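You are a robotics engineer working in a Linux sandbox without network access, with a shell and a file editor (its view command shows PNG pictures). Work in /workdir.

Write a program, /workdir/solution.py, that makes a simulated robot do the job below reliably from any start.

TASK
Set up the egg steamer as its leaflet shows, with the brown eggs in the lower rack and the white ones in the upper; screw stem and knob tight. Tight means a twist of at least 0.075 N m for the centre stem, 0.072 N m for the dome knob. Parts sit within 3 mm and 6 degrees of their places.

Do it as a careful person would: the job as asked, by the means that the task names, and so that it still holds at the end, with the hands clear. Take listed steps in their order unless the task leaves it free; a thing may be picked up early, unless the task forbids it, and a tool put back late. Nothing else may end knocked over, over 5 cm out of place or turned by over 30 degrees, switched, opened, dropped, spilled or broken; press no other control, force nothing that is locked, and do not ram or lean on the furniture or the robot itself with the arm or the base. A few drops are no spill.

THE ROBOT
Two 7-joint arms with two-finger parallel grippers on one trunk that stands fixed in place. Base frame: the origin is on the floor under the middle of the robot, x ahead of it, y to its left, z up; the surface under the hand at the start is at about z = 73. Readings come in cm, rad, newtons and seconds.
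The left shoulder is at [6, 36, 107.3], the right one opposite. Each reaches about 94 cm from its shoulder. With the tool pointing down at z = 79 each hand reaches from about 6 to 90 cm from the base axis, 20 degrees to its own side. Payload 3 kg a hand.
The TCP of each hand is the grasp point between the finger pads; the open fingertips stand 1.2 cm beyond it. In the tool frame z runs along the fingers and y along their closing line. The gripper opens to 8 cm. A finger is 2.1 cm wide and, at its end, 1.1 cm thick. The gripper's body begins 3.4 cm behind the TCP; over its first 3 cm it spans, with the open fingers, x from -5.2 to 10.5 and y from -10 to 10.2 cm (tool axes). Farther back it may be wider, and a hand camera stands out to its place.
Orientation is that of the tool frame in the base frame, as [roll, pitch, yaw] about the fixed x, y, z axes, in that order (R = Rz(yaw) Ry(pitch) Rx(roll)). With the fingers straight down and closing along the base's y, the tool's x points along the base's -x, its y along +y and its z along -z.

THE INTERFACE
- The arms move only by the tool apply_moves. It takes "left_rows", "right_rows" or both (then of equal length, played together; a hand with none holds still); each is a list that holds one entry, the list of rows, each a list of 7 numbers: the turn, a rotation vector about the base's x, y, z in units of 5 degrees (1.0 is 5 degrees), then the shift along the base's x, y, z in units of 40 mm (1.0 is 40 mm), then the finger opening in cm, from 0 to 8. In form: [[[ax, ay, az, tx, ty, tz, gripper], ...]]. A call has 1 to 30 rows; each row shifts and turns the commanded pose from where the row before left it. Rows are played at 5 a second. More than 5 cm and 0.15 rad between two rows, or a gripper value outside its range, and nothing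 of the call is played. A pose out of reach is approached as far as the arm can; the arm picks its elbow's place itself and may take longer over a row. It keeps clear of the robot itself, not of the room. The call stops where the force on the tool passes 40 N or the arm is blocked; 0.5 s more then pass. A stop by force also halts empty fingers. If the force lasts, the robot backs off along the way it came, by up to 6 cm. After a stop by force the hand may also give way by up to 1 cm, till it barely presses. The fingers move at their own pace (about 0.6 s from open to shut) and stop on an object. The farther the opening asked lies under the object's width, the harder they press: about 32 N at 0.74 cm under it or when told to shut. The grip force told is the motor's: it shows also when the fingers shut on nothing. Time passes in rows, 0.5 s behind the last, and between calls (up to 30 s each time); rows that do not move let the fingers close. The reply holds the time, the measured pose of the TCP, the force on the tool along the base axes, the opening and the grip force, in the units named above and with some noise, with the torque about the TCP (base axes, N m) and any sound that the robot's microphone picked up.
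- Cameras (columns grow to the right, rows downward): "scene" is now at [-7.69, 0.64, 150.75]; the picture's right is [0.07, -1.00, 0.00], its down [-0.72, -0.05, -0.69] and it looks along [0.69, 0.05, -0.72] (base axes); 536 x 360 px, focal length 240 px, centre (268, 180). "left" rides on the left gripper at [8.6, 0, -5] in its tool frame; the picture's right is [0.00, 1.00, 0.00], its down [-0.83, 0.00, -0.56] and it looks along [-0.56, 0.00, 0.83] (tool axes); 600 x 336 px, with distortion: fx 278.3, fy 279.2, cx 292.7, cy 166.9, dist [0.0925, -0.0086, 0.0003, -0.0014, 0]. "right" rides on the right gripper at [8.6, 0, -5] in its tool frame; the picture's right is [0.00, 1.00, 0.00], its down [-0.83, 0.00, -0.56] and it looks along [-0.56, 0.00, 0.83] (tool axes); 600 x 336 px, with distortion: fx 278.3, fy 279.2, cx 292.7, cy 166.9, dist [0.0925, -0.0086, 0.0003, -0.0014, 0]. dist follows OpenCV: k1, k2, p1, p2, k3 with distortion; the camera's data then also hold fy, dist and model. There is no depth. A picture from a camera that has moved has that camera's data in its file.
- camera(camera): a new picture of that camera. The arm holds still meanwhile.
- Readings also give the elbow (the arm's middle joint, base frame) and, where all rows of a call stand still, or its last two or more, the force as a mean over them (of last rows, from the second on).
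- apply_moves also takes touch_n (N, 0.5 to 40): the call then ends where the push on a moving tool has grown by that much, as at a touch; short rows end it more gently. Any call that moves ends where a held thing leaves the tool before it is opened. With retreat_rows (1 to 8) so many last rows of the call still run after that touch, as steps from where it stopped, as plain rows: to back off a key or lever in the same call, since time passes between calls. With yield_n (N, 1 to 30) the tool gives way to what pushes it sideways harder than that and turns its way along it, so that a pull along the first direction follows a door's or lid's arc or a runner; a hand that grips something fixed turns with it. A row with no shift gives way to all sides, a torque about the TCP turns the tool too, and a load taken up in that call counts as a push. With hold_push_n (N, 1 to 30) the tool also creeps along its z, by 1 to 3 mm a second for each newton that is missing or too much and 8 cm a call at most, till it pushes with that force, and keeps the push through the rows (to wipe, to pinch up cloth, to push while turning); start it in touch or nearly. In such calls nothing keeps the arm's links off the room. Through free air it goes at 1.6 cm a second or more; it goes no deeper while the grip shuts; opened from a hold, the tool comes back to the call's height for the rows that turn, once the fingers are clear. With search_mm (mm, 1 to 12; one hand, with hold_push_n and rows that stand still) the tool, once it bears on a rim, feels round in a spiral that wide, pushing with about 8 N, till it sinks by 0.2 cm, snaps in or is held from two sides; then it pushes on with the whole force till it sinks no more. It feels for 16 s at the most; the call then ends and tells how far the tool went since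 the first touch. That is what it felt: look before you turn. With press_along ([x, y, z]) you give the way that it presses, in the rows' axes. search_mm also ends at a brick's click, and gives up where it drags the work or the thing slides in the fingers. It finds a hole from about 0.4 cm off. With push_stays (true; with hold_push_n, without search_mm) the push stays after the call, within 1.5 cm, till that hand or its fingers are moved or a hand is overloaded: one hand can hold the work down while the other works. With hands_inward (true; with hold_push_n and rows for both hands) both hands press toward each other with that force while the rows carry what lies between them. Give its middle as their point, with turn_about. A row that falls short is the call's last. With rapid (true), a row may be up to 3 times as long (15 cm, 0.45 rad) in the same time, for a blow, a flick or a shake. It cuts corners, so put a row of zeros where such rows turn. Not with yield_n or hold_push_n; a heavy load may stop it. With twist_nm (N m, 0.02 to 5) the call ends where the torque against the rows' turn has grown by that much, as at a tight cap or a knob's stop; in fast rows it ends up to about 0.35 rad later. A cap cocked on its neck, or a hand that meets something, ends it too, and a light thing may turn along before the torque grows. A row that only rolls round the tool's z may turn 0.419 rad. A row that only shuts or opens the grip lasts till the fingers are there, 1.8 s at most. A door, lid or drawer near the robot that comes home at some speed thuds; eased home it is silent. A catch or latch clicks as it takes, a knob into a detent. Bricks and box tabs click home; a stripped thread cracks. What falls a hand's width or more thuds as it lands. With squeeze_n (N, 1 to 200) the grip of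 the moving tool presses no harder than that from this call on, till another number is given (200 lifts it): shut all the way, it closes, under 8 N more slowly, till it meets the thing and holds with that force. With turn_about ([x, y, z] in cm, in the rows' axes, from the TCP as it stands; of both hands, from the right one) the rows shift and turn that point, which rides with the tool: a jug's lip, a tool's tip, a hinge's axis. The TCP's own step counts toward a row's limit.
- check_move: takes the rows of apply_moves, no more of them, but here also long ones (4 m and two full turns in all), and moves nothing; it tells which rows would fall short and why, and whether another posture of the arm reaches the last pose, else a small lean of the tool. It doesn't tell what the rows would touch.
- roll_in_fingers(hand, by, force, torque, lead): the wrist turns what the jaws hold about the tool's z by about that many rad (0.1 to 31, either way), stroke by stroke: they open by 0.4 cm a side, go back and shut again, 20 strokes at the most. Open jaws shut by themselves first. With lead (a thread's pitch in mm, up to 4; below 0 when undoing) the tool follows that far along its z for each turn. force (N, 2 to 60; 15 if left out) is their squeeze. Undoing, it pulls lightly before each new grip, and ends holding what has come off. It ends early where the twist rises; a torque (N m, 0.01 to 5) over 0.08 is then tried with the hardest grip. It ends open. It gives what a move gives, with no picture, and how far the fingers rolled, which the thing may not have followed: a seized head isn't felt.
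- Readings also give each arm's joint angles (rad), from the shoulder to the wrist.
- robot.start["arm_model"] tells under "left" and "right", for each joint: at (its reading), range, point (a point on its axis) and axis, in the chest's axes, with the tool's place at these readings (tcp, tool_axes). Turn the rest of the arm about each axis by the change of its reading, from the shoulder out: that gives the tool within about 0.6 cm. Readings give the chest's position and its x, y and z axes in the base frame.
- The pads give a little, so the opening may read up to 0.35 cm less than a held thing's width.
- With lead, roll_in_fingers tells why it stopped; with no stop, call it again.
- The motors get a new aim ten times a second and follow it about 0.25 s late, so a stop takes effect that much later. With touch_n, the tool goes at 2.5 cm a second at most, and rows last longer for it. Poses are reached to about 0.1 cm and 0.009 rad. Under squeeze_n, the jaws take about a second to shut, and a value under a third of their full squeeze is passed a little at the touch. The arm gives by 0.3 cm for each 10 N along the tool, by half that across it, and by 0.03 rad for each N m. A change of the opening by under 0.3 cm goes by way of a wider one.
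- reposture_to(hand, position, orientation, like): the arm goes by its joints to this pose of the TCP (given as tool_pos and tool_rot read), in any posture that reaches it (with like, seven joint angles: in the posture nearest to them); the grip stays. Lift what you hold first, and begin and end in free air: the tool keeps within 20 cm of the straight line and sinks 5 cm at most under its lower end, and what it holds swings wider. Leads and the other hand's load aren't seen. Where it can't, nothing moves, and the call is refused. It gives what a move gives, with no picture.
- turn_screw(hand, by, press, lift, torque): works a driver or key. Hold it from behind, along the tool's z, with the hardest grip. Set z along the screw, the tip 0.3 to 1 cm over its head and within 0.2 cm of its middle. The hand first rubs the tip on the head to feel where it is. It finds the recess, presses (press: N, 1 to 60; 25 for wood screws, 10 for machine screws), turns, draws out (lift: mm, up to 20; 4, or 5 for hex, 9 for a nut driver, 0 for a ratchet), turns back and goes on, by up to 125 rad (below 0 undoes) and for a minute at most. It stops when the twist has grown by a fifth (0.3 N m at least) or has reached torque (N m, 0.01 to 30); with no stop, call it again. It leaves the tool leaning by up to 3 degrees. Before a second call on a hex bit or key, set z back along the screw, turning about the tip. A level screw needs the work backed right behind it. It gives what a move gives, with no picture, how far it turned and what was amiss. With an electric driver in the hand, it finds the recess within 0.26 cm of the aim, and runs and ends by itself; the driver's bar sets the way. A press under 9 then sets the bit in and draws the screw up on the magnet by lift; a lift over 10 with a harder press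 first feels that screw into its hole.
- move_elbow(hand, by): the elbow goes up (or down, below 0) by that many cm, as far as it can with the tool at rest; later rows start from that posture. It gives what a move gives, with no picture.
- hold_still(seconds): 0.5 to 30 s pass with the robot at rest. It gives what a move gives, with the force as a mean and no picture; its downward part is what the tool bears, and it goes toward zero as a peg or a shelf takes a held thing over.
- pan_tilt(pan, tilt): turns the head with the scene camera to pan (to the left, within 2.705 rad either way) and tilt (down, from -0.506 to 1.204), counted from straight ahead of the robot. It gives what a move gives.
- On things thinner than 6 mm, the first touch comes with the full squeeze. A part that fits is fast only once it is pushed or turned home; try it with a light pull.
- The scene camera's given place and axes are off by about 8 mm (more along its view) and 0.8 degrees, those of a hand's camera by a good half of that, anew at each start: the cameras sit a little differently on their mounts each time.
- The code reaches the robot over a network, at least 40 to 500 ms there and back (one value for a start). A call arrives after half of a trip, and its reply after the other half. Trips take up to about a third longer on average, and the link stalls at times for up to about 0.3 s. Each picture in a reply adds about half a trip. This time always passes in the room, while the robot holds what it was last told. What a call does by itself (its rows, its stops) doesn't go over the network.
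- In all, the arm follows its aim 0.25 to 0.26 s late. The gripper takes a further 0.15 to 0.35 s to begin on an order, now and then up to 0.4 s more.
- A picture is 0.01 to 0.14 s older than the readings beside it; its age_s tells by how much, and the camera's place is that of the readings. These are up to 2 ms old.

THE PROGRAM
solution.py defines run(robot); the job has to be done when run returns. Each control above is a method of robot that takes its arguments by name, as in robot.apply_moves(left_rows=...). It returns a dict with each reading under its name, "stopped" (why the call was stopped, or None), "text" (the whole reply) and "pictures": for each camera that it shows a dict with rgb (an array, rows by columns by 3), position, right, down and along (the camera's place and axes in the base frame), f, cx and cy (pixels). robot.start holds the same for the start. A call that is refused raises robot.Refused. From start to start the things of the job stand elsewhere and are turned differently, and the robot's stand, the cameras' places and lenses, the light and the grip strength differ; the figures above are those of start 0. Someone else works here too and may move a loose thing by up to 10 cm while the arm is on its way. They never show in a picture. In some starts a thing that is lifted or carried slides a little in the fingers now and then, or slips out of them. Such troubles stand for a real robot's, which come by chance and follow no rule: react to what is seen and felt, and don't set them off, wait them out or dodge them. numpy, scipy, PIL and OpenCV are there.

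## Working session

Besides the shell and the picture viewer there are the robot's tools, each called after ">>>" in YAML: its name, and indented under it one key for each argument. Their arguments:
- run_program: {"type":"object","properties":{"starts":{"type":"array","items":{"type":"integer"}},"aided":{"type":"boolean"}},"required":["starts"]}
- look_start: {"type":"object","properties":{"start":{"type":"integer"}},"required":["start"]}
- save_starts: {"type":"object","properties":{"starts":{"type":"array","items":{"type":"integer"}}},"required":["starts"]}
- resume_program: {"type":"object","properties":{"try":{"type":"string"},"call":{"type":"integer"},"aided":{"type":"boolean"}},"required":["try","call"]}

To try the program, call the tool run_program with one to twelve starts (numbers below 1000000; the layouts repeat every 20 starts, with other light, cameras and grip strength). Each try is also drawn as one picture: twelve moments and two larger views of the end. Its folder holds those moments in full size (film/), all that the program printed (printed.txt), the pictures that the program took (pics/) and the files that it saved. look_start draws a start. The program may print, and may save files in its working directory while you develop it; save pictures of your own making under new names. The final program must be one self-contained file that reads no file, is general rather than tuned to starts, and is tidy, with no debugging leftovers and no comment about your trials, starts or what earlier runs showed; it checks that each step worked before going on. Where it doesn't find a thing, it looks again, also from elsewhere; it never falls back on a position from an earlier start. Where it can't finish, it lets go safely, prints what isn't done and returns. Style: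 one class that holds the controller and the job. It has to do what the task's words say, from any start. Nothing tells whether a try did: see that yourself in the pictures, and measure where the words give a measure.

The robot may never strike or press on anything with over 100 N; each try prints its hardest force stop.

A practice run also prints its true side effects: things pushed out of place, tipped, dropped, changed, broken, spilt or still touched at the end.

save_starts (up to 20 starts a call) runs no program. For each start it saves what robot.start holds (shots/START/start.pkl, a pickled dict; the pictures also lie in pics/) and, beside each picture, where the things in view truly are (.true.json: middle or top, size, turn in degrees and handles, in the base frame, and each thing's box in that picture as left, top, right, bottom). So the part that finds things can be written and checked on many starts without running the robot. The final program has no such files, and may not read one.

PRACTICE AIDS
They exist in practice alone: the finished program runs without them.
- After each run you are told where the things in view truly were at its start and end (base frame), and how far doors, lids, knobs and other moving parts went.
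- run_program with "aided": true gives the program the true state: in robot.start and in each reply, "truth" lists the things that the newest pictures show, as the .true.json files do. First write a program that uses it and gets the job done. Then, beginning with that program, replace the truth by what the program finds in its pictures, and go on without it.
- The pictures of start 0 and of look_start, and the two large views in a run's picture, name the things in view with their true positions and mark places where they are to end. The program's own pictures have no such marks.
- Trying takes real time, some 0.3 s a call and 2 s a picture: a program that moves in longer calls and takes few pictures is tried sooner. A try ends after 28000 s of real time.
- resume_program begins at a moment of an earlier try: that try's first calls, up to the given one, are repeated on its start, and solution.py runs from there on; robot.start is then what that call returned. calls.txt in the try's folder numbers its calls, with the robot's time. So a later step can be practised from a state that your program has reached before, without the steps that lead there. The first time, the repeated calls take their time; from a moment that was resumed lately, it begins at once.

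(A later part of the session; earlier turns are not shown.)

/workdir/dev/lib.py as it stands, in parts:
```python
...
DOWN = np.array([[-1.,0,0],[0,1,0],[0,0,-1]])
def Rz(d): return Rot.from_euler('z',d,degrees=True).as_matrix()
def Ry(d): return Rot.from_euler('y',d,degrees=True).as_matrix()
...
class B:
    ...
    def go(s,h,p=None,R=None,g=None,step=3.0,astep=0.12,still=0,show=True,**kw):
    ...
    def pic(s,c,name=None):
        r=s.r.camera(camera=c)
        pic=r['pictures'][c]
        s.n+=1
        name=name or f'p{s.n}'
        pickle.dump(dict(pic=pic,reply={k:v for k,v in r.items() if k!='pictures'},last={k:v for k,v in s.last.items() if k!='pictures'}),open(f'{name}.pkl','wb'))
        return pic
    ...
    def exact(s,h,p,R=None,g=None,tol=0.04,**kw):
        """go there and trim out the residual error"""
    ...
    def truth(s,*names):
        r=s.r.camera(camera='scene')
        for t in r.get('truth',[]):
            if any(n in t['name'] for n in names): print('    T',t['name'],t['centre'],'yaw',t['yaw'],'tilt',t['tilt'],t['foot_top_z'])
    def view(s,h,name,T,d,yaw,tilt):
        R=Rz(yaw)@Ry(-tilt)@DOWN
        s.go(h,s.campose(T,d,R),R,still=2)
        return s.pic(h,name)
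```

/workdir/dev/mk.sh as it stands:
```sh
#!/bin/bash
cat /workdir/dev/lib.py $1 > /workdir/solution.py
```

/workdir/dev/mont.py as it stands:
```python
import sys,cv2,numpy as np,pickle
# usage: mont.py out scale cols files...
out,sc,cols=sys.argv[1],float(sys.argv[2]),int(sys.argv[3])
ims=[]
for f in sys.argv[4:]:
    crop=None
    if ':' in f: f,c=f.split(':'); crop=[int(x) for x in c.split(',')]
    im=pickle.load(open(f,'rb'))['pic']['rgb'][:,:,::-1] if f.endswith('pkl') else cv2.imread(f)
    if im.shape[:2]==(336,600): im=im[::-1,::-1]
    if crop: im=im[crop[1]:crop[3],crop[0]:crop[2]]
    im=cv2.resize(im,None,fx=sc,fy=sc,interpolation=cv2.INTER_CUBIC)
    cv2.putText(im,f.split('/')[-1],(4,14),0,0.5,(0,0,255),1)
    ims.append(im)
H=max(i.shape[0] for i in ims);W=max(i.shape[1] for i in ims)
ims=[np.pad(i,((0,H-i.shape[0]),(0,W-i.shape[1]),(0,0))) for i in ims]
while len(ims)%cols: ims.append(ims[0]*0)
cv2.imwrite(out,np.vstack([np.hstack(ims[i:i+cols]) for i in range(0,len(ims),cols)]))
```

View /workdir/start0/pics/000_scene.png

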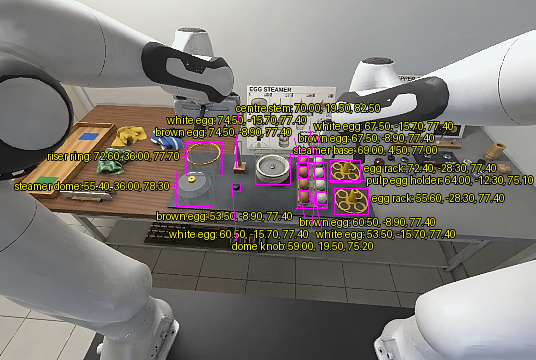

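```bash
cd /workdir; cat runs/010_start0/calls.txt | cut -c1-170 | sed -n 55,175p; cat runs/010_start0/printed.txt | cut -c1-220 | tail -40; ls runs/010_start0 runs/010_start0/film; cat shots/0/pics/*scene*.true.json | head -60
```

```text
55 186.7 s apply_moves
56 188.5 s apply_moves
57 188.7 s camera
58 190.4 s apply_moves
59 193.2 s apply_moves
60 196.0 s apply_moves
61 197.7 s apply_moves
62 200.8 s apply_moves
63 202.2 s apply_moves
64 203.9 s apply_moves
65 206.5 s apply_moves
66 207.7 s apply_moves
67 209.5 s apply_moves
68 212.2 s apply_moves
69 214.6 s apply_moves
70 215.8 s apply_moves
71 217.4 s apply_moves
72 218.5 s apply_moves
73 219.7 s apply_moves
74 220.9 s apply_moves
75 221.1 s camera
76 224.1 s apply_moves
77 224.3 s camera
78 226.2 s apply_moves
79 228.0 s apply_moves
80 228.3 s camera
81 229.8 s apply_moves
82 233.3 s apply_moves
83 236.9 s apply_moves
84 238.2 s apply_moves
85 239.8 s apply_moves
86 242.4 s apply_moves
87 243.6 s apply_moves
88 245.3 s apply_moves
89 246.9 s apply_moves
90 248.1 s apply_moves
91 249.6 s apply_moves
92 250.8 s apply_moves
93 252.0 s apply_moves
94 253.2 s apply_moves
95 253.5 s camera
96 256.6 s apply_moves
97 256.8 s camera
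98 258.6 s apply_moves
99 260.4 s apply_moves
100 260.7 s camera
101 262.2 s apply_moves
102 265.6 s apply_moves
103 267.3 s apply_moves
104 270.7 s apply_moves
105 272.0 s apply_moves
106 273.6 s apply_moves
107 276.2 s apply_moves
108 277.4 s apply_moves
109 279.1 s apply_moves
110 281.3 s apply_moves
111 282.5 s apply_moves
112 284.1 s apply_moves
113 285.3 s apply_moves
114 286.5 s apply_moves
115 287.6 s apply_moves
116 287.9 s camera
117 290.9 s apply_moves
118 291.1 s camera
119 293.0 s apply_moves
120 294.8 s apply_moves
121 295.1 s camera
122 296.6 s apply_moves
123 298.6 s apply_moves
124 302.2 s apply_moves
125 303.6 s apply_moves
126 305.2 s apply_moves
127 307.9 s apply_moves
128 309.1 s apply_moves
129 310.9 s apply_moves
130 313.0 s apply_moves
131 314.2 s apply_moves
132 315.8 s apply_moves
133 316.9 s apply_moves
134 318.1 s apply_moves
135 319.3 s apply_moves
136 319.5 s camera
137 322.3 s apply_moves
138 322.7 s camera
139 324.6 s apply_moves
140 326.3 s apply_moves
141 326.6 s camera
142 328.1 s apply_moves
143 330.4 s apply_moves
144 332.2 s apply_moves
145 335.3 s apply_moves
146 337.5 s apply_moves
147 338.7 s apply_moves
148 339.9 s apply_moves
149 341.0 s apply_moves
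150 341.3 s camera
151 343.0 s apply_moves
152 344.2 s apply_moves
153 345.4 s apply_moves
154 346.5 s apply_moves
155 348.9 s apply_moves
156 349.2 s camera
157 350.9 s apply_moves
158 351.2 s camera
159 354.1 s apply_moves
160 354.3 s camera
161 358.4 s apply_moves
162 361.4 s apply_moves
163 362.6 s apply_moves
164 363.8 s apply_moves
165 365.0 s apply_moves
166 365.3 s camera
167 365.7 s camera
168 368.9 s apply_moves
169 369.2 s camera
170 373.6 s apply_moves
171 373.9 s camera
172 374.3 s camera
173 376.7 s apply_moves
174 376.9 s camera
175 378.6 s apply_moves
exact2 r t 253.2 p [72.09, 1.39, 82.49] dr [ 0.  -0.1 -0.1] F [0.1, -0.5, -0.1] M [0.02, 0.01, -0.01] w 4.21 8.8 q [ 0.4  1.   0.1  1.2  0.4  1.  -1.8]  
 r t 256.6 p [72.07, 1.45, 81.26] dr [0. 0. 0.] F [0.1, 0.2, 0.9] M [0.02, 0.0, 0.02] w 4.21 8.6 q [ 0.4  1.   0.1  1.2  0.4  1.  -1.8] stopped in row 11 (right hand): the force on the tool changed by as much as was aske
    T brown egg [72.0, 1.5, 80.9] yaw -65.0 tilt 2 [78.1, 83.8]
    T brown egg [72.0, 1.5, 80.9] yaw -65.0 tilt 2 [78.1, 83.8]
exact2 l t 287.6 p [65.94, 7.59, 82.52] dr [ 0.2  0.2 -0.3] F [0.1, -0.2, -0.5] M [-0.01, 0.0, 0.03] w 4.2 8.5 q [-0.3  0.8  0.7  1.9 -1.   0.3  0.2]  
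 l t 290.9 p [65.99, 7.6, 81.34] dr [0. 0. 0.] F [-0.6, -0.2, 0.3] M [0.02, -0.02, -0.02] w 4.2 8.4 q [-0.3  0.8  0.7  1.9 -1.   0.3  0.3] stopped in row 10 (left hand): the force on the tool changed by as much as was as
    T brown egg [66.1, 7.5, 81.0] yaw -135.0 tilt 1 [78.2, 83.8]
    T white egg [60.6, -16.1, 77.4] yaw -90.0 tilt 8 [74.3, 80.5]
    T brown egg [66.0, 7.5, 80.9] yaw -136.0 tilt 1 [78.1, 83.8]
    T white egg [60.6, -16.1, 77.4] yaw -90.0 tilt 8 [74.3, 80.5]
exact2 r t 319.3 p [65.91, 1.39, 82.51] dr [-0.3  0.1 -0.1] F [0.2, -0.4, -0.2] M [-0.05, -0.01, 0.02] w 4.18 8.1 q [ 0.7  0.7 -0.1  1.8  0.5  0.3 -0.6]  
 r t 322.3 p [65.94, 1.38, 81.56] dr [0. 0. 0.] F [0.9, 0.0, 0.4] M [0.01, 0.01, 0.05] w 4.18 8.0 q [ 0.7  0.7 -0.1  1.8  0.5  0.2 -0.7] stopped in row 9 (right hand): the force on the tool changed by as much as was aske
    T brown egg [66.1, 1.5, 81.1] yaw -135.0 tilt 2 [78.2, 83.9]
    T white egg [60.6, -16.1, 77.4] yaw -90.0 tilt 8 [74.3, 80.5]
    T brown egg [66.1, 1.5, 80.9] yaw -135.0 tilt 2 [78.1, 83.8]
    T white egg [60.6, -16.1, 77.4] yaw -90.0 tilt 8 [74.3, 80.5]
 l t 335.3 p [76.07, 42.7, 91.63] dr [-0.1  0.   0.2] F [-0.6, 0.7, 0.0] M [0.01, 0.02, 0.03] w 3.18 0.1 q [-1.2  1.2  1.2  1.9 -0.7  0.4 -0.8]  
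exact2 l t 341.0 p [77.78, 41.12, 84.52] dr [-0.2  0.  -0.1] F [-0.2, -0.1, 0.0] M [-0.04, 0.02, -0.03] w 2.98 0.1 q [-1.1  1.3  1.1  1.8 -0.7  0.3 -0.8]  
exact2 l t 346.5 p [77.74, 41.24, 81.54] dr [-0.2  0.  -0.1] F [0.2, -0.7, 0.1] M [0.04, 0.02, 0.01] w 2.98 0.0 q [-1.1  1.3  1.   1.8 -0.7  0.3 -0.8]  
 l t 348.9 p [77.73, 41.23, 81.55] dr [-0.2  0.  -0.2] F [-0.1, 1.4, 0.6] M [-0.01, 0.0, -0.06] w 0.67 26.2 q [-1.1  1.3  1.   1.8 -0.7  0.3 -0.9]  
    T riser ring [72.7, 36.1, 77.7] yaw -90.0 tilt 0 [74.2, 81.3]
 l t 350.9 p [77.66, 41.27, 83.46] dr [-0.1 -0.  -0.1] F [0.0, -0.3, -1.1] M [0.0, -0.03, -0.04] w 0.68 26.0 q [-1.1  1.3  1.1  1.8 -0.7  0.3 -0.8]  
    T riser ring [73.1, 36.4, 78.7] yaw -89.0 tilt 8 [73.7, 83.6]
 l t 354.1 p [77.72, 41.17, 103.41] dr [-0.1  0.1 -0.1] F [0.0, 0.1, -2.6] M [0.04, -0.08, -0.01] w 0.62 24.1 q [-1.2  1.   1.3  1.8 -0.6  0.5 -0.7]  
    T riser ring [74.6, 37.7, 96.1] yaw -85.0 tilt 32 [87.5, 104.7]
 l t 358.4 p [74.19, 9.87, 103.58] dr [-0.1 -0.  -0.1] F [1.4, 3.8, 1.6] M [0.08, 0.05, -0.13] w 0.64 25.7 q [-0.6  0.7  1.   1.9 -0.6  0.1 -0.1]  
exact2 l t 365.0 p [74.11, 9.63, 93.45] dr [-0.6  0.3  0.2] F [0.9, 2.0, 2.9] M [-0.27, 0.2, -0.09] w 0.75 28.5 q [-0.4  0.8  0.7  1.9 -0.6 -0.1 -0.1]  
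    T riser ring [68.7, 4.4, 90.4] yaw -92.0 tilt 7 [85.6, 95.2]
 r t 368.9 p [61.69, -8.14, 99.8] dr [-0.1 -0.2 -0. ] F [0.5, 0.1, -0.1] M [-0.05, 0.0, -0.02] w 4.99 0.0 q [ 0.7  0.2 -0.3  2.1  0.4  0.6 -0.9]  
 l t 373.6 p [74.27, 9.82, 89.15] dr [0. 0. 0.] F [3.9, 3.9, 1.8] M [-0.37, 0.16, -0.02] w 1.0 32.1 q [-0.3  0.9  0.6  1.9 -0.7 -0.1 -0.1] stopped in row 17 (left hand): the force on the tool changed by as much as was as
    T steamer base [67.9, 1.6, 80.3] yaw -86.0 tilt 38 [72.0, 88.7]
    T riser ring [68.7, 4.4, 87.9] yaw -93.0 tilt 25 [81.0, 94.8]
 l t 376.7 p [74.32, 9.99, 89.25] dr [ 0.1 -0.1 -0.2] F [1.5, 4.5, 0.2] M [-0.09, -0.04, -0.2] w 2.51 1.5 q [-0.3  0.9  0.7  1.9 -0.7 -0.1 -0.1]  
    T steamer base [68.3, 2.7, 79.4] yaw -88.0 tilt 26 [72.5, 86.3]
    T riser ring [67.7, 7.2, 87.1] yaw -122.0 tilt 35 [78.5, 95.7]
 l t 378.6 p [73.7, 10.14, 92.7] dr [ 1.  -0.4 -0.6] F [0.7, 4.2, 0.1] M [-0.02, -0.01, -0.21] w 2.6 3.9 q [-0.4  0.8  0.7  1.9 -0.7 -0.1 -0.1]  
 l t 380.2 p [70.47, 13.14, 102.84] dr [ 1.  -0.3 -0.4] F [1.2, -0.1, -0.8] M [0.01, 0.03, -0.02] w 2.47 0.0 q [-0.8  0.6  1.1  2.1 -0.6  0.1 -0.2]  
    T steamer base [69.0, 4.4, 77.0] yaw -91.0 tilt 0 [74.2, 79.9]
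    T riser ring [61.2, 10.3, 81.0] yaw -164.0 tilt 32 [72.3, 89.7]
 l t 383.4 p [57.78, 25.77, 99.97] dr [ 0.3 -0.  -0.6] F [-0.5, -0.5, -0.8] M [0.0, 0.01, -0.01] w 2.47 0.0 q [-1.1  0.1  1.3  2.2 -0.1  0.9  0.3]  
runs/010_start0:
calls.txt
e1.pkl
e2.pkl
e3.pkl
e4.pkl
film
film.png
pics
printed.txt
ring_down.pkl
ring_held.pkl
ring_pre.pkl
ring_side.pkl
solution.py

runs/010_start0/film:
00_152s.png
01_180s.png
02_201s.png
03_224s.png
04_243s.png
05_261s.png
06_291s.png
07_323s.png
08_344s.png
09_354s.png
10_374s.png
11_384s.png
{"time_s": 0.0, "things": [{"name": "steamer base", "centre": [69.0, 4.5, 77.0], "size": [15.2, 15.2, 5.7], "yaw": -90.0, "tilt": 0, "foot_top_z": [74.2, 79.9], "box": [255, 153, 290, 184]}, {"name": "egg rack", "centre": [72.4, -28.3, 77.4], "size": [13.2, 13.2, 6.4], "yaw": -90.0, "tilt": 0, "foot_top_z": [74.2, 80.6], "box": [330, 160, 360, 182]}, {"name": "brown egg", "centre": [53.5, -8.9, 77.4], "size": [4.2, 4.2, 5.6], "yaw": -90.0, "tilt": 0, "foot_top_z": [74.6, 80.2], "box": [299, 191, 310, 203]}, {"name": "brown egg", "centre": [60.5, -8.9, 77.4], "size": [4.2, 4.2, 5.6], "yaw": -90.0, "tilt": 0, "foot_top_z": [74.6, 80.2], "box": [299, 178, 309, 190]}, {"name": "brown egg", "centre": [67.5, -8.9, 77.4], "size": [4.2, 4.2, 5.6], "yaw": -90.0, "tilt": 0, "foot_top_z": [74.6, 80.2], "box": [298, 166, 308, 178]}, {"name": "brown egg", "centre": [74.5, -8.9, 77.4], "size": [4.2, 4.2, 5.6], "yaw": -90.0, "tilt": 0, "foot_top_z": [74.6, 80.2], "box": [298, 156, 308, 166]}, {"name": "egg rack", "centre": [55.6, -28.3, 77.4], "size": [13.2, 13.2, 6.4], "yaw": -90.0, "tilt": 0, "foot_top_z": [74.2, 80.6], "box": [334, 188, 368, 214]}, {"name": "white egg", "centre": [53.5, -15.7, 77.4], "size": [4.2, 4.2, 5.6], "yaw": -90.0, "tilt": 0, "foot_top_z":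 [74.6, 80.2], "box": [316, 192, 327, 204]}, {"name": "white egg", "centre": [60.5, -15.7, 77.4], "size": [4.2, 4.2, 5.6], "yaw": -90.0, "tilt": 0, "foot_top_z": [74.6, 80.2], "box": [315, 179, 325, 191]}, {"name": "white egg", "centre": [67.5, -15.7, 77.4], "size": [4.2, 4.2, 5.6], "yaw": -90.0, "tilt": 0, "foot_top_z": [74.6, 80.2], "box": [314, 167, 324, 178]}, {"name": "white egg", "centre": [74.5, -15.7, 77.4], "size": [4.2, 4.2, 5.6], "yaw": -90.0, "tilt": 0, "foot_top_z": [74.6, 80.2], "box": [313, 156, 323, 167]}, {"name": "riser ring", "centre": [72.6, 36.0, 77.7], "size": [15.0, 15.0, 7.1], "yaw": -90.0, "tilt": 0, "foot_top_z": [74.2, 81.3], "box": [186, 142, 222, 175]}, {"name": "steamer dome", "centre": [55.4, 36.0, 78.3], "size": [14.3, 14.3, 8.3], "yaw": -90.0, "tilt": 0, "foot_top_z": [74.2, 82.5], "box": [176, 171, 213, 206]}, {"name": "centre stem", "centre": [70.0, 19.5, 82.5], "size": [1.4, 1.4, 16.1], "yaw": -90.0, "tilt": 0, "foot_top_z": [74.5, 90.6], "box": [236, 141, 241, 167]}, {"name": "dome knob", "centre": [59.0, 19.5, 75.2], "size": [3.2, 3.0, 2.0], "yaw": -90.0, "tilt": 0, "foot_top_z": [74.2, 76.2], "box": [232, 183, 240, 191]}, {"name": "pulp egg holder", "centre": [64.0, -12.3, 75.1], "size": [12.0, 26.0, 1.8], "yaw": -90.0, "tilt": 0, "foot_top_z": [74.2, 76.0], "box": [297, 162, 327, 208]}]}
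```

```bash
cd /workdir; ls runs/004_start0/*.pkl runs/005_start0/*.pkl; python dev/mont.py dev/v.png 1.3 2 runs/005_start0/cl0.pkl runs/005_start0/cl2.pkl runs/005_start0/cr0.pkl runs/005_start0/cr3.pkl runs/010_start0/e4.pkl runs/010_start0/ring_pre.pkl; python -c "
import pickle
s=pickle.load(open('shots/0/start.pkl','rb'))
print(s.keys()); print(s['text']); import pprint; pprint.pprint(s['arm_model'])
for k,v in s['pictures'].items(): print(k,{a:b for a,b in v.items() if a!='rgb'})
"
```

```text
runs/004_start0/base_obl.pkl
runs/004_start0/base_obl2.pkl
runs/004_start0/base_side.pkl
runs/004_start0/base_top.pkl
runs/004_start0/dome_obl.pkl
runs/004_start0/dome_side.pkl
runs/004_start0/dome_top.pkl
runs/004_start0/egg_side.pkl
runs/004_start0/egg_top.pkl
runs/004_start0/grip_a.pkl
runs/004_start0/grip_b.pkl
runs/004_start0/grip_c.pkl
runs/004_start0/grip_s.pkl
runs/004_start0/knob_obl.pkl
runs/004_start0/knob_side.pkl
runs/004_start0/knob_top.pkl
runs/004_start0/rack_obl.pkl
runs/004_start0/rack_side.pkl
runs/004_start0/rack_top.pkl
runs/004_start0/ring_obl.pkl
runs/004_start0/ring_top.pkl
runs/004_start0/stem_side.pkl
runs/004_start0/stem_tip.pkl
runs/005_start0/cl0.pkl
runs/005_start0/cl1.pkl
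runs/005_start0/cl2.pkl
runs/005_start0/cl3.pkl
runs/005_start0/cl4.pkl
runs/005_start0/cl5.pkl
runs/005_start0/cr0.pkl
runs/005_start0/cr1.pkl
runs/005_start0/cr2.pkl
runs/005_start0/cr3.pkl
runs/005_start0/cr4.pkl
runs/005_start0/cr5.pkl
runs/005_start0/down_r.pkl
runs/005_start0/held_l.pkl
runs/005_start0/held_r.pkl
runs/005_start0/r0.pkl
runs/005_start0/roll0.pkl
runs/005_start0/roll1.pkl
runs/005_start0/roll2.pkl
dict_keys(['stopped', 'text', 'clock', 'left_tool_pos', 'left_tool_rot', 'left_force', 'left_moment', 'left_width', 'left_finger_force', 'left_joint angles', 'left_elbow', 'right_tool_pos', 'right_tool_rot', 'right_force', 'right_moment', 'right_width', 'right_finger_force', 'right_joint angles', 'right_elbow', 'chest position', 'chest axes', 'head pan, tilt', 'pictures', 'arm_model'])
clock: 0.0
left_tool_pos: [57.51, 24.38, 105.69]
left_tool_rot: [-3.142, 0.0, -3.141]
left_force: [0.2, -0.6, -0.5]
left_moment: [-0.04, 0.01, -0.01]
left_width: 8.01
left_finger_force: 0.1
left_joint angles: [0.091, -0.044, 0.129, 2.157, 0.007, 1.026, 0.218]
left_elbow: [12.84, 34.56, 139.12]
right_tool_pos: [51.05, -19.77, 102.13]
right_tool_rot: [-3.141, 0.0, 3.142]
right_force: [0.0, 0.5, 0.2]
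right_moment: [-0.01, 0.03, -0.01]
right_width: 7.98
right_finger_force: 0.0
right_joint angles: [0.237, -0.143, 0.106, 2.37, 0.019, 0.913, 0.332]
right_elbow: [9.31, -34.29, 139.53]
chest position: [-0.0, -0.01, 107.3]
chest axes: [[1.0, 0.0, 0.0], [0.0, 1.0, 0.0], [0.0, 0.0, 1.0]]
head pan, tilt: [0.073, 0.81]
{'left': {'at': [0.09163, -0.04346, 0.12915, 2.1581, 0.00646, 1.0266, 0.21729],
          'axis': [[0.0, 0.0, -1.0],
                   [0.0915, 0.9958, 0.0],
                   [0.0432, -0.004, -0.9991],
                   [0.2189, 0.9757, 0.0056],
                   [-0.8354, 0.1845, 0.5177],
                   [0.2157, 0.9765, 0.0001],
                   [-0.0001, -0.0001, 1.0]],
          'point': [[6.0, 36.0, 0.0],
                    [6.0, 36.0, 0.0],
                    [4.64, 36.13, 31.57],
                    [12.68, 34.32, 31.93],
                    [48.92, 26.26, 19.1],
                    [48.92, 26.26, 19.1],
                    [57.51, 24.36, 8.4]],
          'range': [[-2.86234, 2.86234],
                    [-1.72788, 1.72788],
                    [-2.86234, 2.86234],
                    [0.10472, 3.03687],
                    [-2.86234, 2.86234],
                    [-0.57596, 3.12414],
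                    [-3.64774, 2.07694]],
          'slides': [False, False, False, False, False, False, False],
          'tcp': [57.51, 24.37, -1.6],
          'tool_axes': [[-1.0, 0.0001, -0.0001],
                        [0.0001, 1.0, 0.0001],
                        [0.0001, 0.0001, -1.0]]},
 'right': {'at': [0.23719,
                  -0.14382,
                  0.10664,
                  2.37103,
                  0.01937,
                  0.91368,
                  0.33109],
           'axis': [[0.0, 0.0, 1.0],
                    [-0.235, 0.972, 0.0],
                    [-0.1393, -0.0337, 0.9897],
                    [-0.3361, 0.9417, -0.0153],
                    [0.7487, 0.2574, -0.6109],
                    [-0.325, 0.9457, 0.0],
                    [0.0, 0.0, -1.0]],
           'point': [[6.0, -36.0, 0.0],
                     [6.0, -36.0, 0.0],
                     [1.6, -37.06, 31.27],
                     [9.28, -34.3, 32.45],
                     [42.75, -22.63, 15.52],
                     [42.75, -22.63, 15.52],
                     [51.07, -19.77, 4.82]],
           'range': [[-2.86234, 2.86234],
                     [-1.72788, 1.72788],
                     [-2.86234, 2.86234],
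                     [0.10472, 3.03687],
                     [-2.86234, 2.86234],
                     [-0.57596, 3.12414],
                     [-3.64774, 2.07694]],
           'slides': [False, False, False, False, False, False, False],
           'tcp': [51.07, -19.77, -5.18],
           'tool_axes': [[-1.0, 0.0, 0.0], [0.0, 1.0, 0.0], [0.0, 0.0, -1.0]]}}
scene {'position': array([ -7.69,   0.64, 150.75]), 'right': array([ 0.0737, -0.9973,  0.    ]), 'down': array([-0.7218, -0.0534, -0.6901]), 'along': array([ 0.6882,  0.0509, -0.7237]), 'f': 240.3, 'cx': 268.0, 'cy': 180.0, 'age_s': 0.104}
right {'position': array([ 42.49, -19.79, 107.2 ]), 'right': array([ 7.e-04,  1.e+00, -4.e-04]), 'down': array([ 8.267e-01, -3.000e-04,  5.626e-01]), 'along': array([ 5.626e-01, -7.000e-04, -8.267e-01]), 'f': 278.3, 'cx': 292.7, 'cy': 166.9, 'fy': 279.2, 'dist': array([ 0.0925, -0.0086,  0.0003, -0.0014,  0.    ]), 'model': 'radial', 'age_s': 0.106}
left {'position': array([ 48.87,  24.38, 110.86]), 'right': array([ 5.e-04,  1.e+00, -6.e-04]), 'down': array([ 8.268e-01, -1.000e-04,  5.626e-01]), 'along': array([ 5.626e-01, -8.000e-04, -8.268e-01]), 'f': 278.3, 'cx': 292.7, 'cy': 166.9, 'fy': 279.2, 'dist': array([ 0.0925, -0.0086,  0.0003, -0.0014,  0.    ]), 'model': 'radial', 'age_s': 0.089}
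```

View /workdir/dev/v.png

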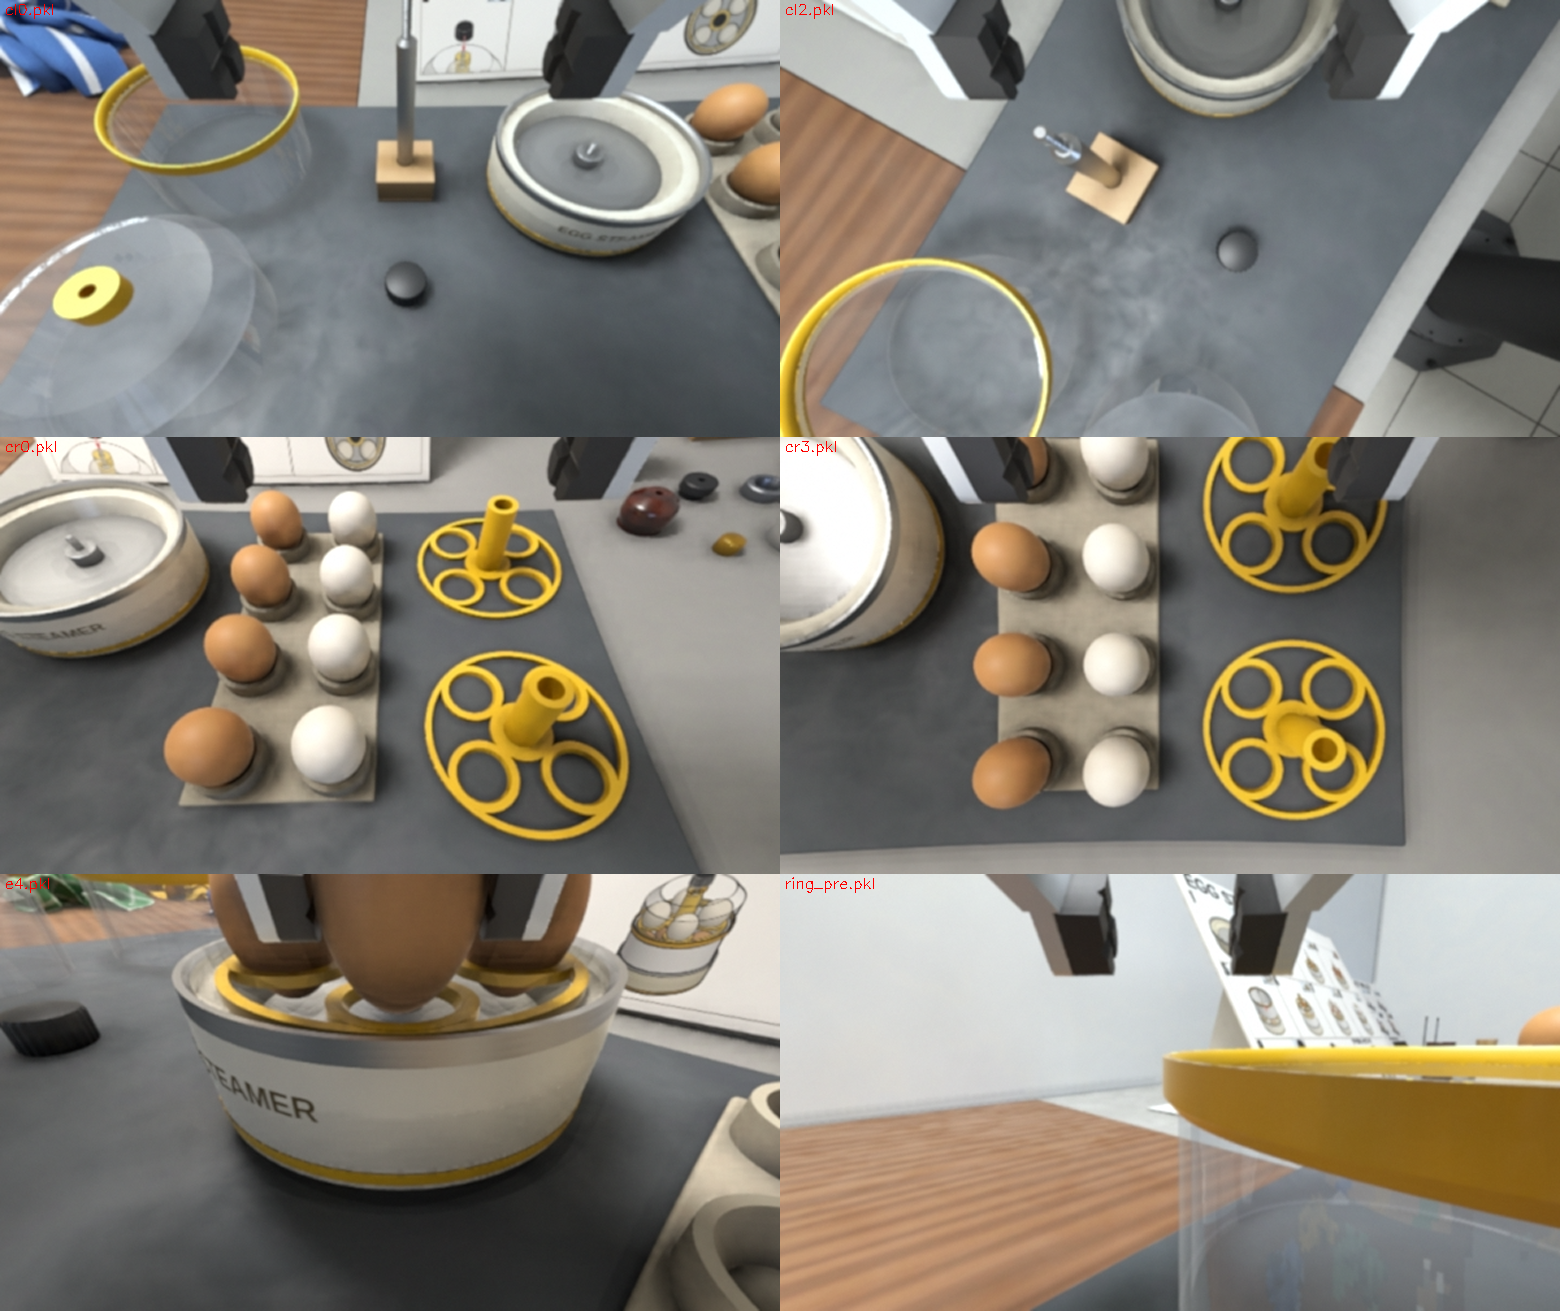

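```bash
cd /workdir; cat > dev/e9.py <<'EOF'
def TR(yaw,tilt): return Rz(yaw)@Ry(-tilt)@DOWN
def run(robot):
    b=B(robot)
    h='left'
    R=TR(-45,38); z=R[:,2]; y=R[:,1]
    off=7.2*y+[0,0,-0.8]-0.6*z
    g=np.array([72.6,36,81.3])+off
    b.go(h,g+[0,0,8],R,g=2.6)
    b.exact(h,g+[0,0,3.5],R)
    b.exact(h,g,R,step=1)
    b.go(h,g=0,still=3,squeeze_n=200); b.truth('ring')
    b.go(h,b.p[h]+[0,0,2],step=0.5); b.truth('ring')
    b.go(h,b.p[h]+[0,0,21],step=2); b.truth('ring'); b.pic(h,'ring_own')
    c=np.array([69,4.5,104.3])
    b.go(h,c+off,step=2)
    b.view('right','ring_side0',[69,4.5,92],32,60,20)
    b.go(h,c+off-[0,0,10],step=0.5,touch_n=4); b.truth('ring'); b.pic('right','ring_side1')
    b.view('right','ring_side2',[69,4.5,84],30,60,25)
    b.go(h,c+off-[0,0,16],step=0.5,touch_n=3); b.truth('ring','base'); b.pic('right','ring_side3')
    b.go(h,c+off-[0,0,19],step=0.15,touch_n=3); b.truth('ring','base'); b.pic('right','ring_side4');b.pic('left','ring_own2')
    b.go(h,g=1.8,still=2); b.truth('ring','base')
    b.go(h,b.p[h]+[0,0,3]-0.5*z,step=1)
    b.go(h,b.p[h]-6*z+[0,0,6]); b.truth('ring','base'); b.pic('right','ring_side5')
    b.go(h,[58,26,100],DOWN)
EOF
dev/mk.sh dev/e9.py
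```

```text
(no output)
```

>>> resume_program:
  try: "010_start0"
  call: 144
  aided: true

```text
start 0: the program ran to its end; ended at 386 s after 38 calls; force stops 0; side effects: none; picture: runs/012_start0/film.png
truly, at the start (base frame, cm): steamer base middle [69.0, 4.5, 77.0], turned -90.0 degrees; egg rack middle [72.4, -28.3, 77.4], turned -90.0 degrees; brown egg middle [53.5, -8.9, 77.4], turned -90.0 degrees; brown egg middle [60.5, -8.9, 77.4], turned -90.0 degrees; brown egg middle [67.5, -8.9, 77.4], turned -90.0 degrees; brown egg middle [74.5, -8.9, 77.4], turned -90.0 degrees; egg rack middle [55.6, -28.3, 77.4], turned -90.0 degrees; white egg middle [53.5, -15.7, 77.4], turned -90.0 degrees; white egg middle [60.5, -15.7, 77.4], turned -90.0 degrees; white egg middle [67.5, -15.7, 77.4], turned -90.0 degrees; white egg middle [74.5, -15.7, 77.4], turned -90.0 degrees; riser ring middle [72.6, 36.0, 77.7], turned -90.0 degrees; steamer dome middle [55.4, 36.0, 78.3], turned -90.0 degrees; centre stem middle [70.0, 19.5, 82.5], turned -90.0 degrees; dome knob middle [59.0, 19.5, 75.2], turned -90.0 degrees; pulp egg holder middle [64.0, -12.3, 75.1], turned -90.0 degrees
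truly, at the end (base frame, cm): steamer base middle [69.0, 4.5, 77.0], turned -90.0 degrees; egg rack middle [72.4, -28.3, 77.4], turned -90.0 degrees; brown egg middle [72.0, 7.5, 80.9], turned 155.0 degrees; brown egg middle [66.0, 7.5, 80.9], turned -135.0 degrees; brown egg middle [66.0, 1.5, 80.9], turned -134.0 degrees; brown egg middle [72.1, 1.5, 80.9], turned -65.0 degrees; egg rack middle [69.0, 4.5, 82.4], turned -90.0 degrees; white egg middle [53.5, -15.7, 77.4], turned -90.0 degrees; white egg middle [60.6, -16.1, 77.4], turned -90.0 degrees; white egg middle [67.5, -15.7, 77.4], turned -90.0 degrees; white egg middle [74.5, -15.7, 77.4], turned -90.0 degrees; riser ring middle [69.0, 4.4, 82.7], turned -93.0 degrees; steamer dome middle [55.4, 36.0, 78.3], turned -90.0 degrees; centre stem middle [69.0, 4.5, 86.9], turned -83.0 degrees; dome knob middle [59.0, 19.5, 75.2], turned -90.0 degrees; pulp egg holder middle [64.0, -12.3, 75.1], turned -90.0 degrees
54.1 p [77.41, 41.41, 103.95] dr [-0.1  0.1  0.1] F [0.0, -0.2, -0.2] M [0.07, -0.07, 0.02] w 0.75 31.8 q [-1.2  0.9  1.3  1.8 -0.6  0.7 -0.7]  
    T riser ring [72.6, 36.3, 100.5] yaw -91.0 tilt 2 [96.7, 104.3]
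 l t 359.1 p [73.95, 9.87, 103.88] dr [-0.1 -0.   0.1] F [-0.5, 0.6, -1.3] M [0.07, -0.06, 0.0] w 0.75 32.2 q [-0.6  0.7  1.1  1.8 -0.7  0.4 -0.1]  
 r t 362.2 p [60.87, -9.33, 109.01] dr [-0.1 -0.3  0.1] F [0.5, 1.0, 0.4] M [0.0, 0.0, 0.01] w 4.98 0.0 q [ 0.7  0.  -0.3  2.1  0.3  0.8 -0.8]  
 l t 367.4 p [73.99, 9.85, 93.87] dr [-0.1  0.1  0.1] F [0.4, 0.4, -1.3] M [0.02, -0.06, 0.01] w 0.75 31.6 q [-0.5  0.8  0.9  1.9 -0.8  0.2 -0. ]  
    T riser ring [69.2, 4.7, 90.4] yaw -91.0 tilt 2 [86.5, 94.3]
 r t 370.4 p [61.05, -9.24, 98.57] dr [-0.1 -0.1  0.2] F [-0.6, -0.6, 0.1] M [0.0, -0.04, 0.02] w 4.98 0.0 q [ 0.7  0.2 -0.3  2.2  0.6  0.5 -1.1]  
 l t 373.2 p [73.95, 9.83, 90.66] dr [0. 0. 0.] F [-0.1, 0.4, -1.3] M [0.02, -0.09, -0.02] w 0.75 31.8 q [-0.4  0.8  0.8  1.8 -0.8  0.1 -0. ] stopped in row 8 (left hand): the force on the tool changed by as much as was asked; the commanded pose now li 
    T steamer base [69.0, 4.5, 77.0] yaw -90.0 tilt 0 [74.2, 79.9]
    T riser ring [69.1, 4.7, 87.1] yaw -91.0 tilt 2 [83.2, 91.1]
 l t 375.7 p [73.86, 9.88, 90.39] dr [0. 0. 0.] F [-0.1, 1.7, -1.8] M [-0.04, -0.05, -0.09] w 0.75 31.9 q [-0.4  0.8  0.8  1.8 -0.8  0.1 -0. ] stopped in row 4 (left hand): the force on the tool changed by as much as was asked; the commanded pose now li 
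    T steamer base [69.0, 4.5, 77.0] yaw -90.0 tilt 0 [74.2, 79.9]
    T riser ring [69.0, 4.8, 86.9] yaw -91.0 tilt 2 [82.9, 90.8]
 l t 378.6 p [73.87, 9.83, 90.42] dr [ 0.1 -0.1 -0.4] F [0.2, 2.6, -0.2] M [-0.09, -0.06, -0.18] w 1.83 0.0 q [-0.4  0.8  0.8  1.8 -0.8  0.1 -0. ]  
    T steamer base [69.0, 4.5, 77.0] yaw -90.0 tilt 0 [74.2, 79.9]
    T riser ring [69.0, 4.4, 82.7] yaw -93.0 tilt 0 [79.2, 86.3]
 l t 380.6 p [73.69, 9.95, 93.74] dr [ 0.5  0.1 -0.1] F [0.5, -0.3, 0.5] M [-0.01, 0.03, 0.01] w 1.83 0.1 q [-0.5  0.8  0.8  1.9 -0.8  0.2 -0. ]  
 l t 382.2 p [71.12, 12.56, 104.55] dr [ 0.2 -0.2  0.1] F [-0.2, 0.9, -0.3] M [-0.02, 0.01, -0.05] w 1.83 0.1 q [-0.8  0.6  1.2  2.  -0.6  0.3 -0.1]  
    T steamer base [69.0, 4.5, 77.0] yaw -90.0 tilt 0 [74.2, 79.9]
    T riser ring [69.0, 4.4, 82.7] yaw -93.0 tilt 0 [79.2, 86.3]
 l t 385.8 p [57.97, 26.03, 99.94] dr [ 0.   0.1 -0.1] F [0.9, 0.0, 0.0] M [-0.02, -0.02, 0.02] w 1.83 0.1 q [-1.2  0.2  1.4  2.2 -0.2  0.9  0.3]
```

```bash
cd /workdir; cat runs/012_start0/printed.txt | cut -c1-200 | head -12; R=runs/012_start0; python dev/mont.py dev/v.png 1.3 2 $R/ring_own.pkl $R/ring_side0.pkl $R/ring_side1.pkl $R/ring_side3.pkl $R/ring_own2.pkl $R/ring_side5.pkl; tail -3 $R/calls.txt
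```

```text
 l t 336.6 p [77.45, 41.42, 89.03] dr [-0.2  0.  -0.3] F [0.5, 0.0, 0.2] M [0.02, 0.01, -0.02] w 2.57 0.1 q [-1.1  1.1  1.1  1.8 -0.7  0.4 -0.7]  
exact2 l t 341.5 p [77.42, 41.35, 84.47] dr [-0.3 -0.4  0.2] F [-0.9, -0.4, 0.5] M [-0.01, -0.01, -0.02] w 2.57 0.1 q [-1.   1.2  1.   1.8 -0.7  0.4 -0.7]  
exact2 l t 346.8 p [77.44, 41.3, 81.0] dr [ 0.2 -0.2  0.1] F [0.0, 0.1, -0.1] M [-0.02, 0.03, 0.0] w 2.57 0.1 q [-1.   1.2  1.   1.7 -0.7  0.3 -0.7]  
 l t 348.8 p [77.45, 41.3, 81.0] dr [0.  0.3 0. ] F [-1.1, 0.3, -0.6] M [-0.02, 0.05, 0.0] w 0.76 32.1 q [-1.   1.2  1.   1.7 -0.7  0.4 -0.7]  
    T riser ring [72.6, 36.1, 77.8] yaw -91.0 tilt 0 [74.2, 81.3]
 l t 350.7 p [77.39, 41.43, 83.02] dr [-0.1  0.1  0.1] F [-0.2, 0.5, -1.3] M [0.04, -0.07, -0.03] w 0.75 32.5 q [-1.   1.2  1.   1.8 -0.7  0.4 -0.7]  
    T riser ring [72.6, 36.2, 79.6] yaw -91.0 tilt 1 [75.8, 83.4]
 l t 354.1 p [77.41, 41.41, 103.95] dr [-0.1  0.1  0.1] F [0.0, -0.2, -0.2] M [0.07, -0.07, 0.02] w 0.75 31.8 q [-1.2  0.9  1.3  1.8 -0.6  0.7 -0.7]  
    T riser ring [72.6, 36.3, 100.5] yaw -91.0 tilt 2 [96.7, 104.3]
 l t 359.1 p [73.95, 9.87, 103.88] dr [-0.1 -0.   0.1] F [-0.5, 0.6, -1.3] M [0.07, -0.06, 0.0] w 0.75 32.2 q [-0.6  0.7  1.1  1.8 -0.7  0.4 -0.1]  
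 r t 362.2 p [60.87, -9.33, 109.01] dr [-0.1 -0.3  0.1] F [0.5, 1.0, 0.4] M [0.0, 0.0, 0.01] w 4.98 0.0 q [ 0.7  0.  -0.3  2.1  0.3  0.8 -0.8]  
 l t 367.4 p [73.99, 9.85, 93.87] dr [-0.1  0.1  0.1] F [0.4, 0.4, -1.3] M [0.02, -0.06, 0.01] w 0.75 31.6 q [-0.5  0.8  0.9  1.9 -0.8  0.2 -0. ]  
180 382.5 s camera
181 382.8 s camera
182 385.8 s apply_moves
```

View /workdir/dev/v.png

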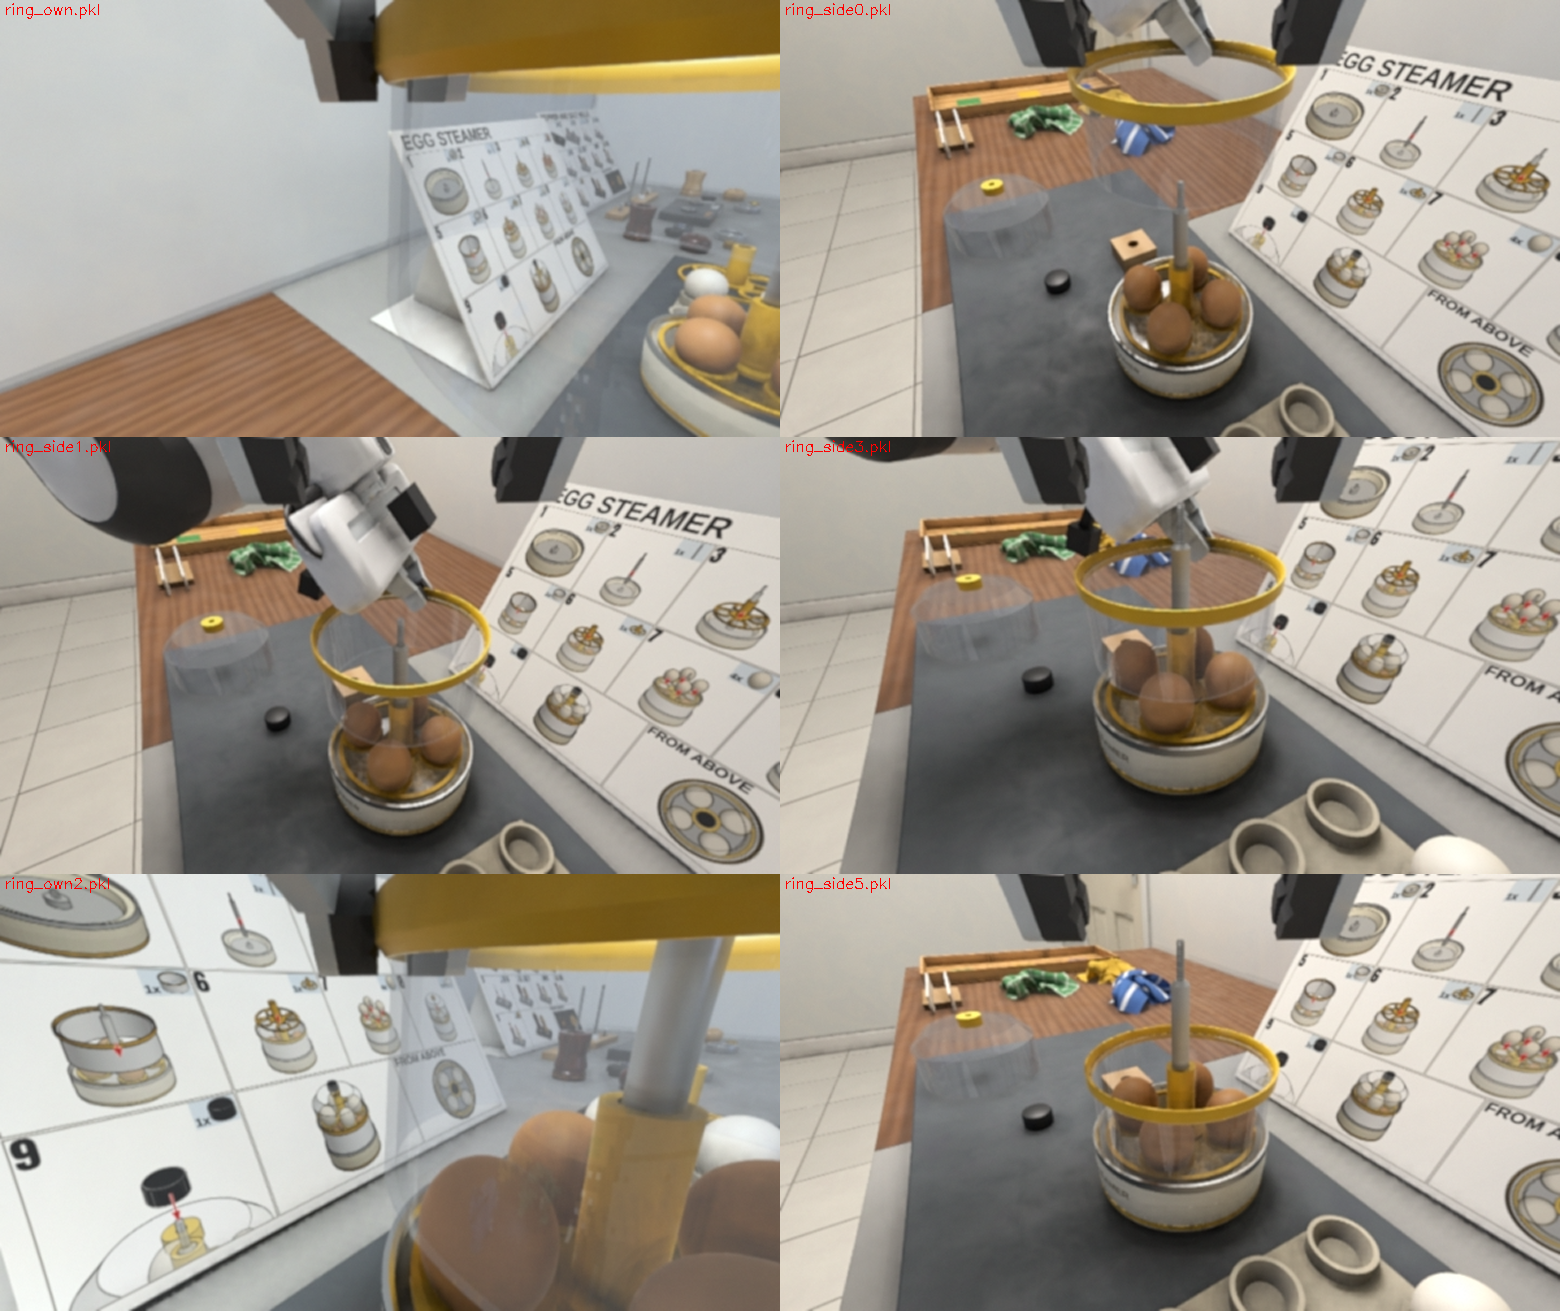

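```bash
cd /workdir
grep -v exact runs/011_start0/printed.txt | cut -c1-150 | head -40
cat > dev/e10.py <<'EOF'
def run(robot):
    r=robot.apply_moves(left_rows=[[[0,0,0,0,0,0,0]]*6],right_rows=[[[0,0,0,0,0,0,0]]*6])
    print('GRIP',r['left_finger_force'],r['right_finger_force'],r['left_width'],r['right_width'],r['clock'],robot.start['left_tool_pos'],robot.start['right_tool_pos'],robot.start['chest position'])
EOF
dev/mk.sh dev/e10.py
```

```text
 l t 33.1 p [77.58, 41.08, 80.87] dr [-0.1  0.1  0.2] F [0.5, 0.7, 0.9] M [-0.09, 0.09, 0.11] w 0.75 31.6 q   
0 -0.5 0
    T riser ring [72.7, 36.2, 81.6] yaw -91.0 tilt 3 [77.5, 85.6]
[0.05, -0.03, -1.26] [0.04, -0.05, 0.01] 0.75
    T riser ring [72.5, 36.2, 81.4] yaw -91.0 tilt 3 [77.2, 85.5]
 l t 60.6 p [77.59, 41.15, 78.98] dr [-0.1  0.1  0.1] F [0.1, 0.1, 1.4] M [-0.14, 0.15, 0.05] w 0.75 31.7 q   
0 -2.4 0
    T riser ring [72.7, 36.4, 81.3] yaw -91.0 tilt 4 [76.9, 85.6]
[0.01, -0.04, -1.17] [0.1, -0.02, -0.03] 0.75
    T riser ring [72.7, 36.4, 81.2] yaw -91.0 tilt 5 [76.8, 85.7]
 l t 89.6 p [77.63, 41.31, 81.0] dr [ 0.4  0.5 -0.1] F [-0.4, -0.2, 4.1] M [0.1, 0.23, 0.03] w 0.73 31.6 q   
45 -0.5 0
    T riser ring [72.7, 36.3, 81.5] yaw -91.0 tilt 1 [77.6, 85.3]
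[-0.04, -0.07, -1.17] [0.06, -0.06, -0.03] 0.72
    T riser ring [72.9, 36.1, 81.5] yaw -91.0 tilt 2 [77.6, 85.4]
 l t 117.5 p [77.48, 41.54, 80.54] dr [-0.2  0.  -0. ] F [1.2, 0.3, 0.7] M [0.04, 0.06, -0.01] w 0.76 32.0 q   
38 -1.3 0.6
    T riser ring [73.0, 36.6, 80.7] yaw -94.0 tilt 9 [75.5, 85.8]
[-0.03, 0.0, -1.24] [0.09, -0.03, -0.01] 0.72
    T riser ring [73.0, 36.6, 80.7] yaw -93.0 tilt 10 [75.4, 86.0]
 l t 145.2 p [77.36, 41.56, 80.98] dr [0.1 0.  0.2] F [0.0, -1.4, 0.4] M [0.0, 0.06, 0.06] w 0.72 32.1 q   
38 -0.8 0.6
    T riser ring [72.7, 36.5, 81.5] yaw -95.0 tilt 2 [77.6, 85.4]
[0.02, -0.02, -1.23] [0.08, -0.08, 0.01] 0.68
    T riser ring [72.5, 36.6, 81.4] yaw -95.0 tilt 2 [77.5, 85.4]
 l t 172.7 p [77.5, 41.72, 80.73] dr [0.4 0.2 0.1] F [-0.7, -0.8, 3.2] M [0.07, 0.08, 0.0] w 0.75 32.3 q   
41 -0.9 0.3
    T riser ring [72.9, 36.7, 81.5] yaw -96.0 tilt 2 [77.6, 85.4]
[0.05, 0.01, -1.24] [0.06, -0.08, 0.0] 0.74
    T riser ring [72.7, 36.7, 81.4] yaw -96.0 tilt 3 [77.4, 85.4]
```

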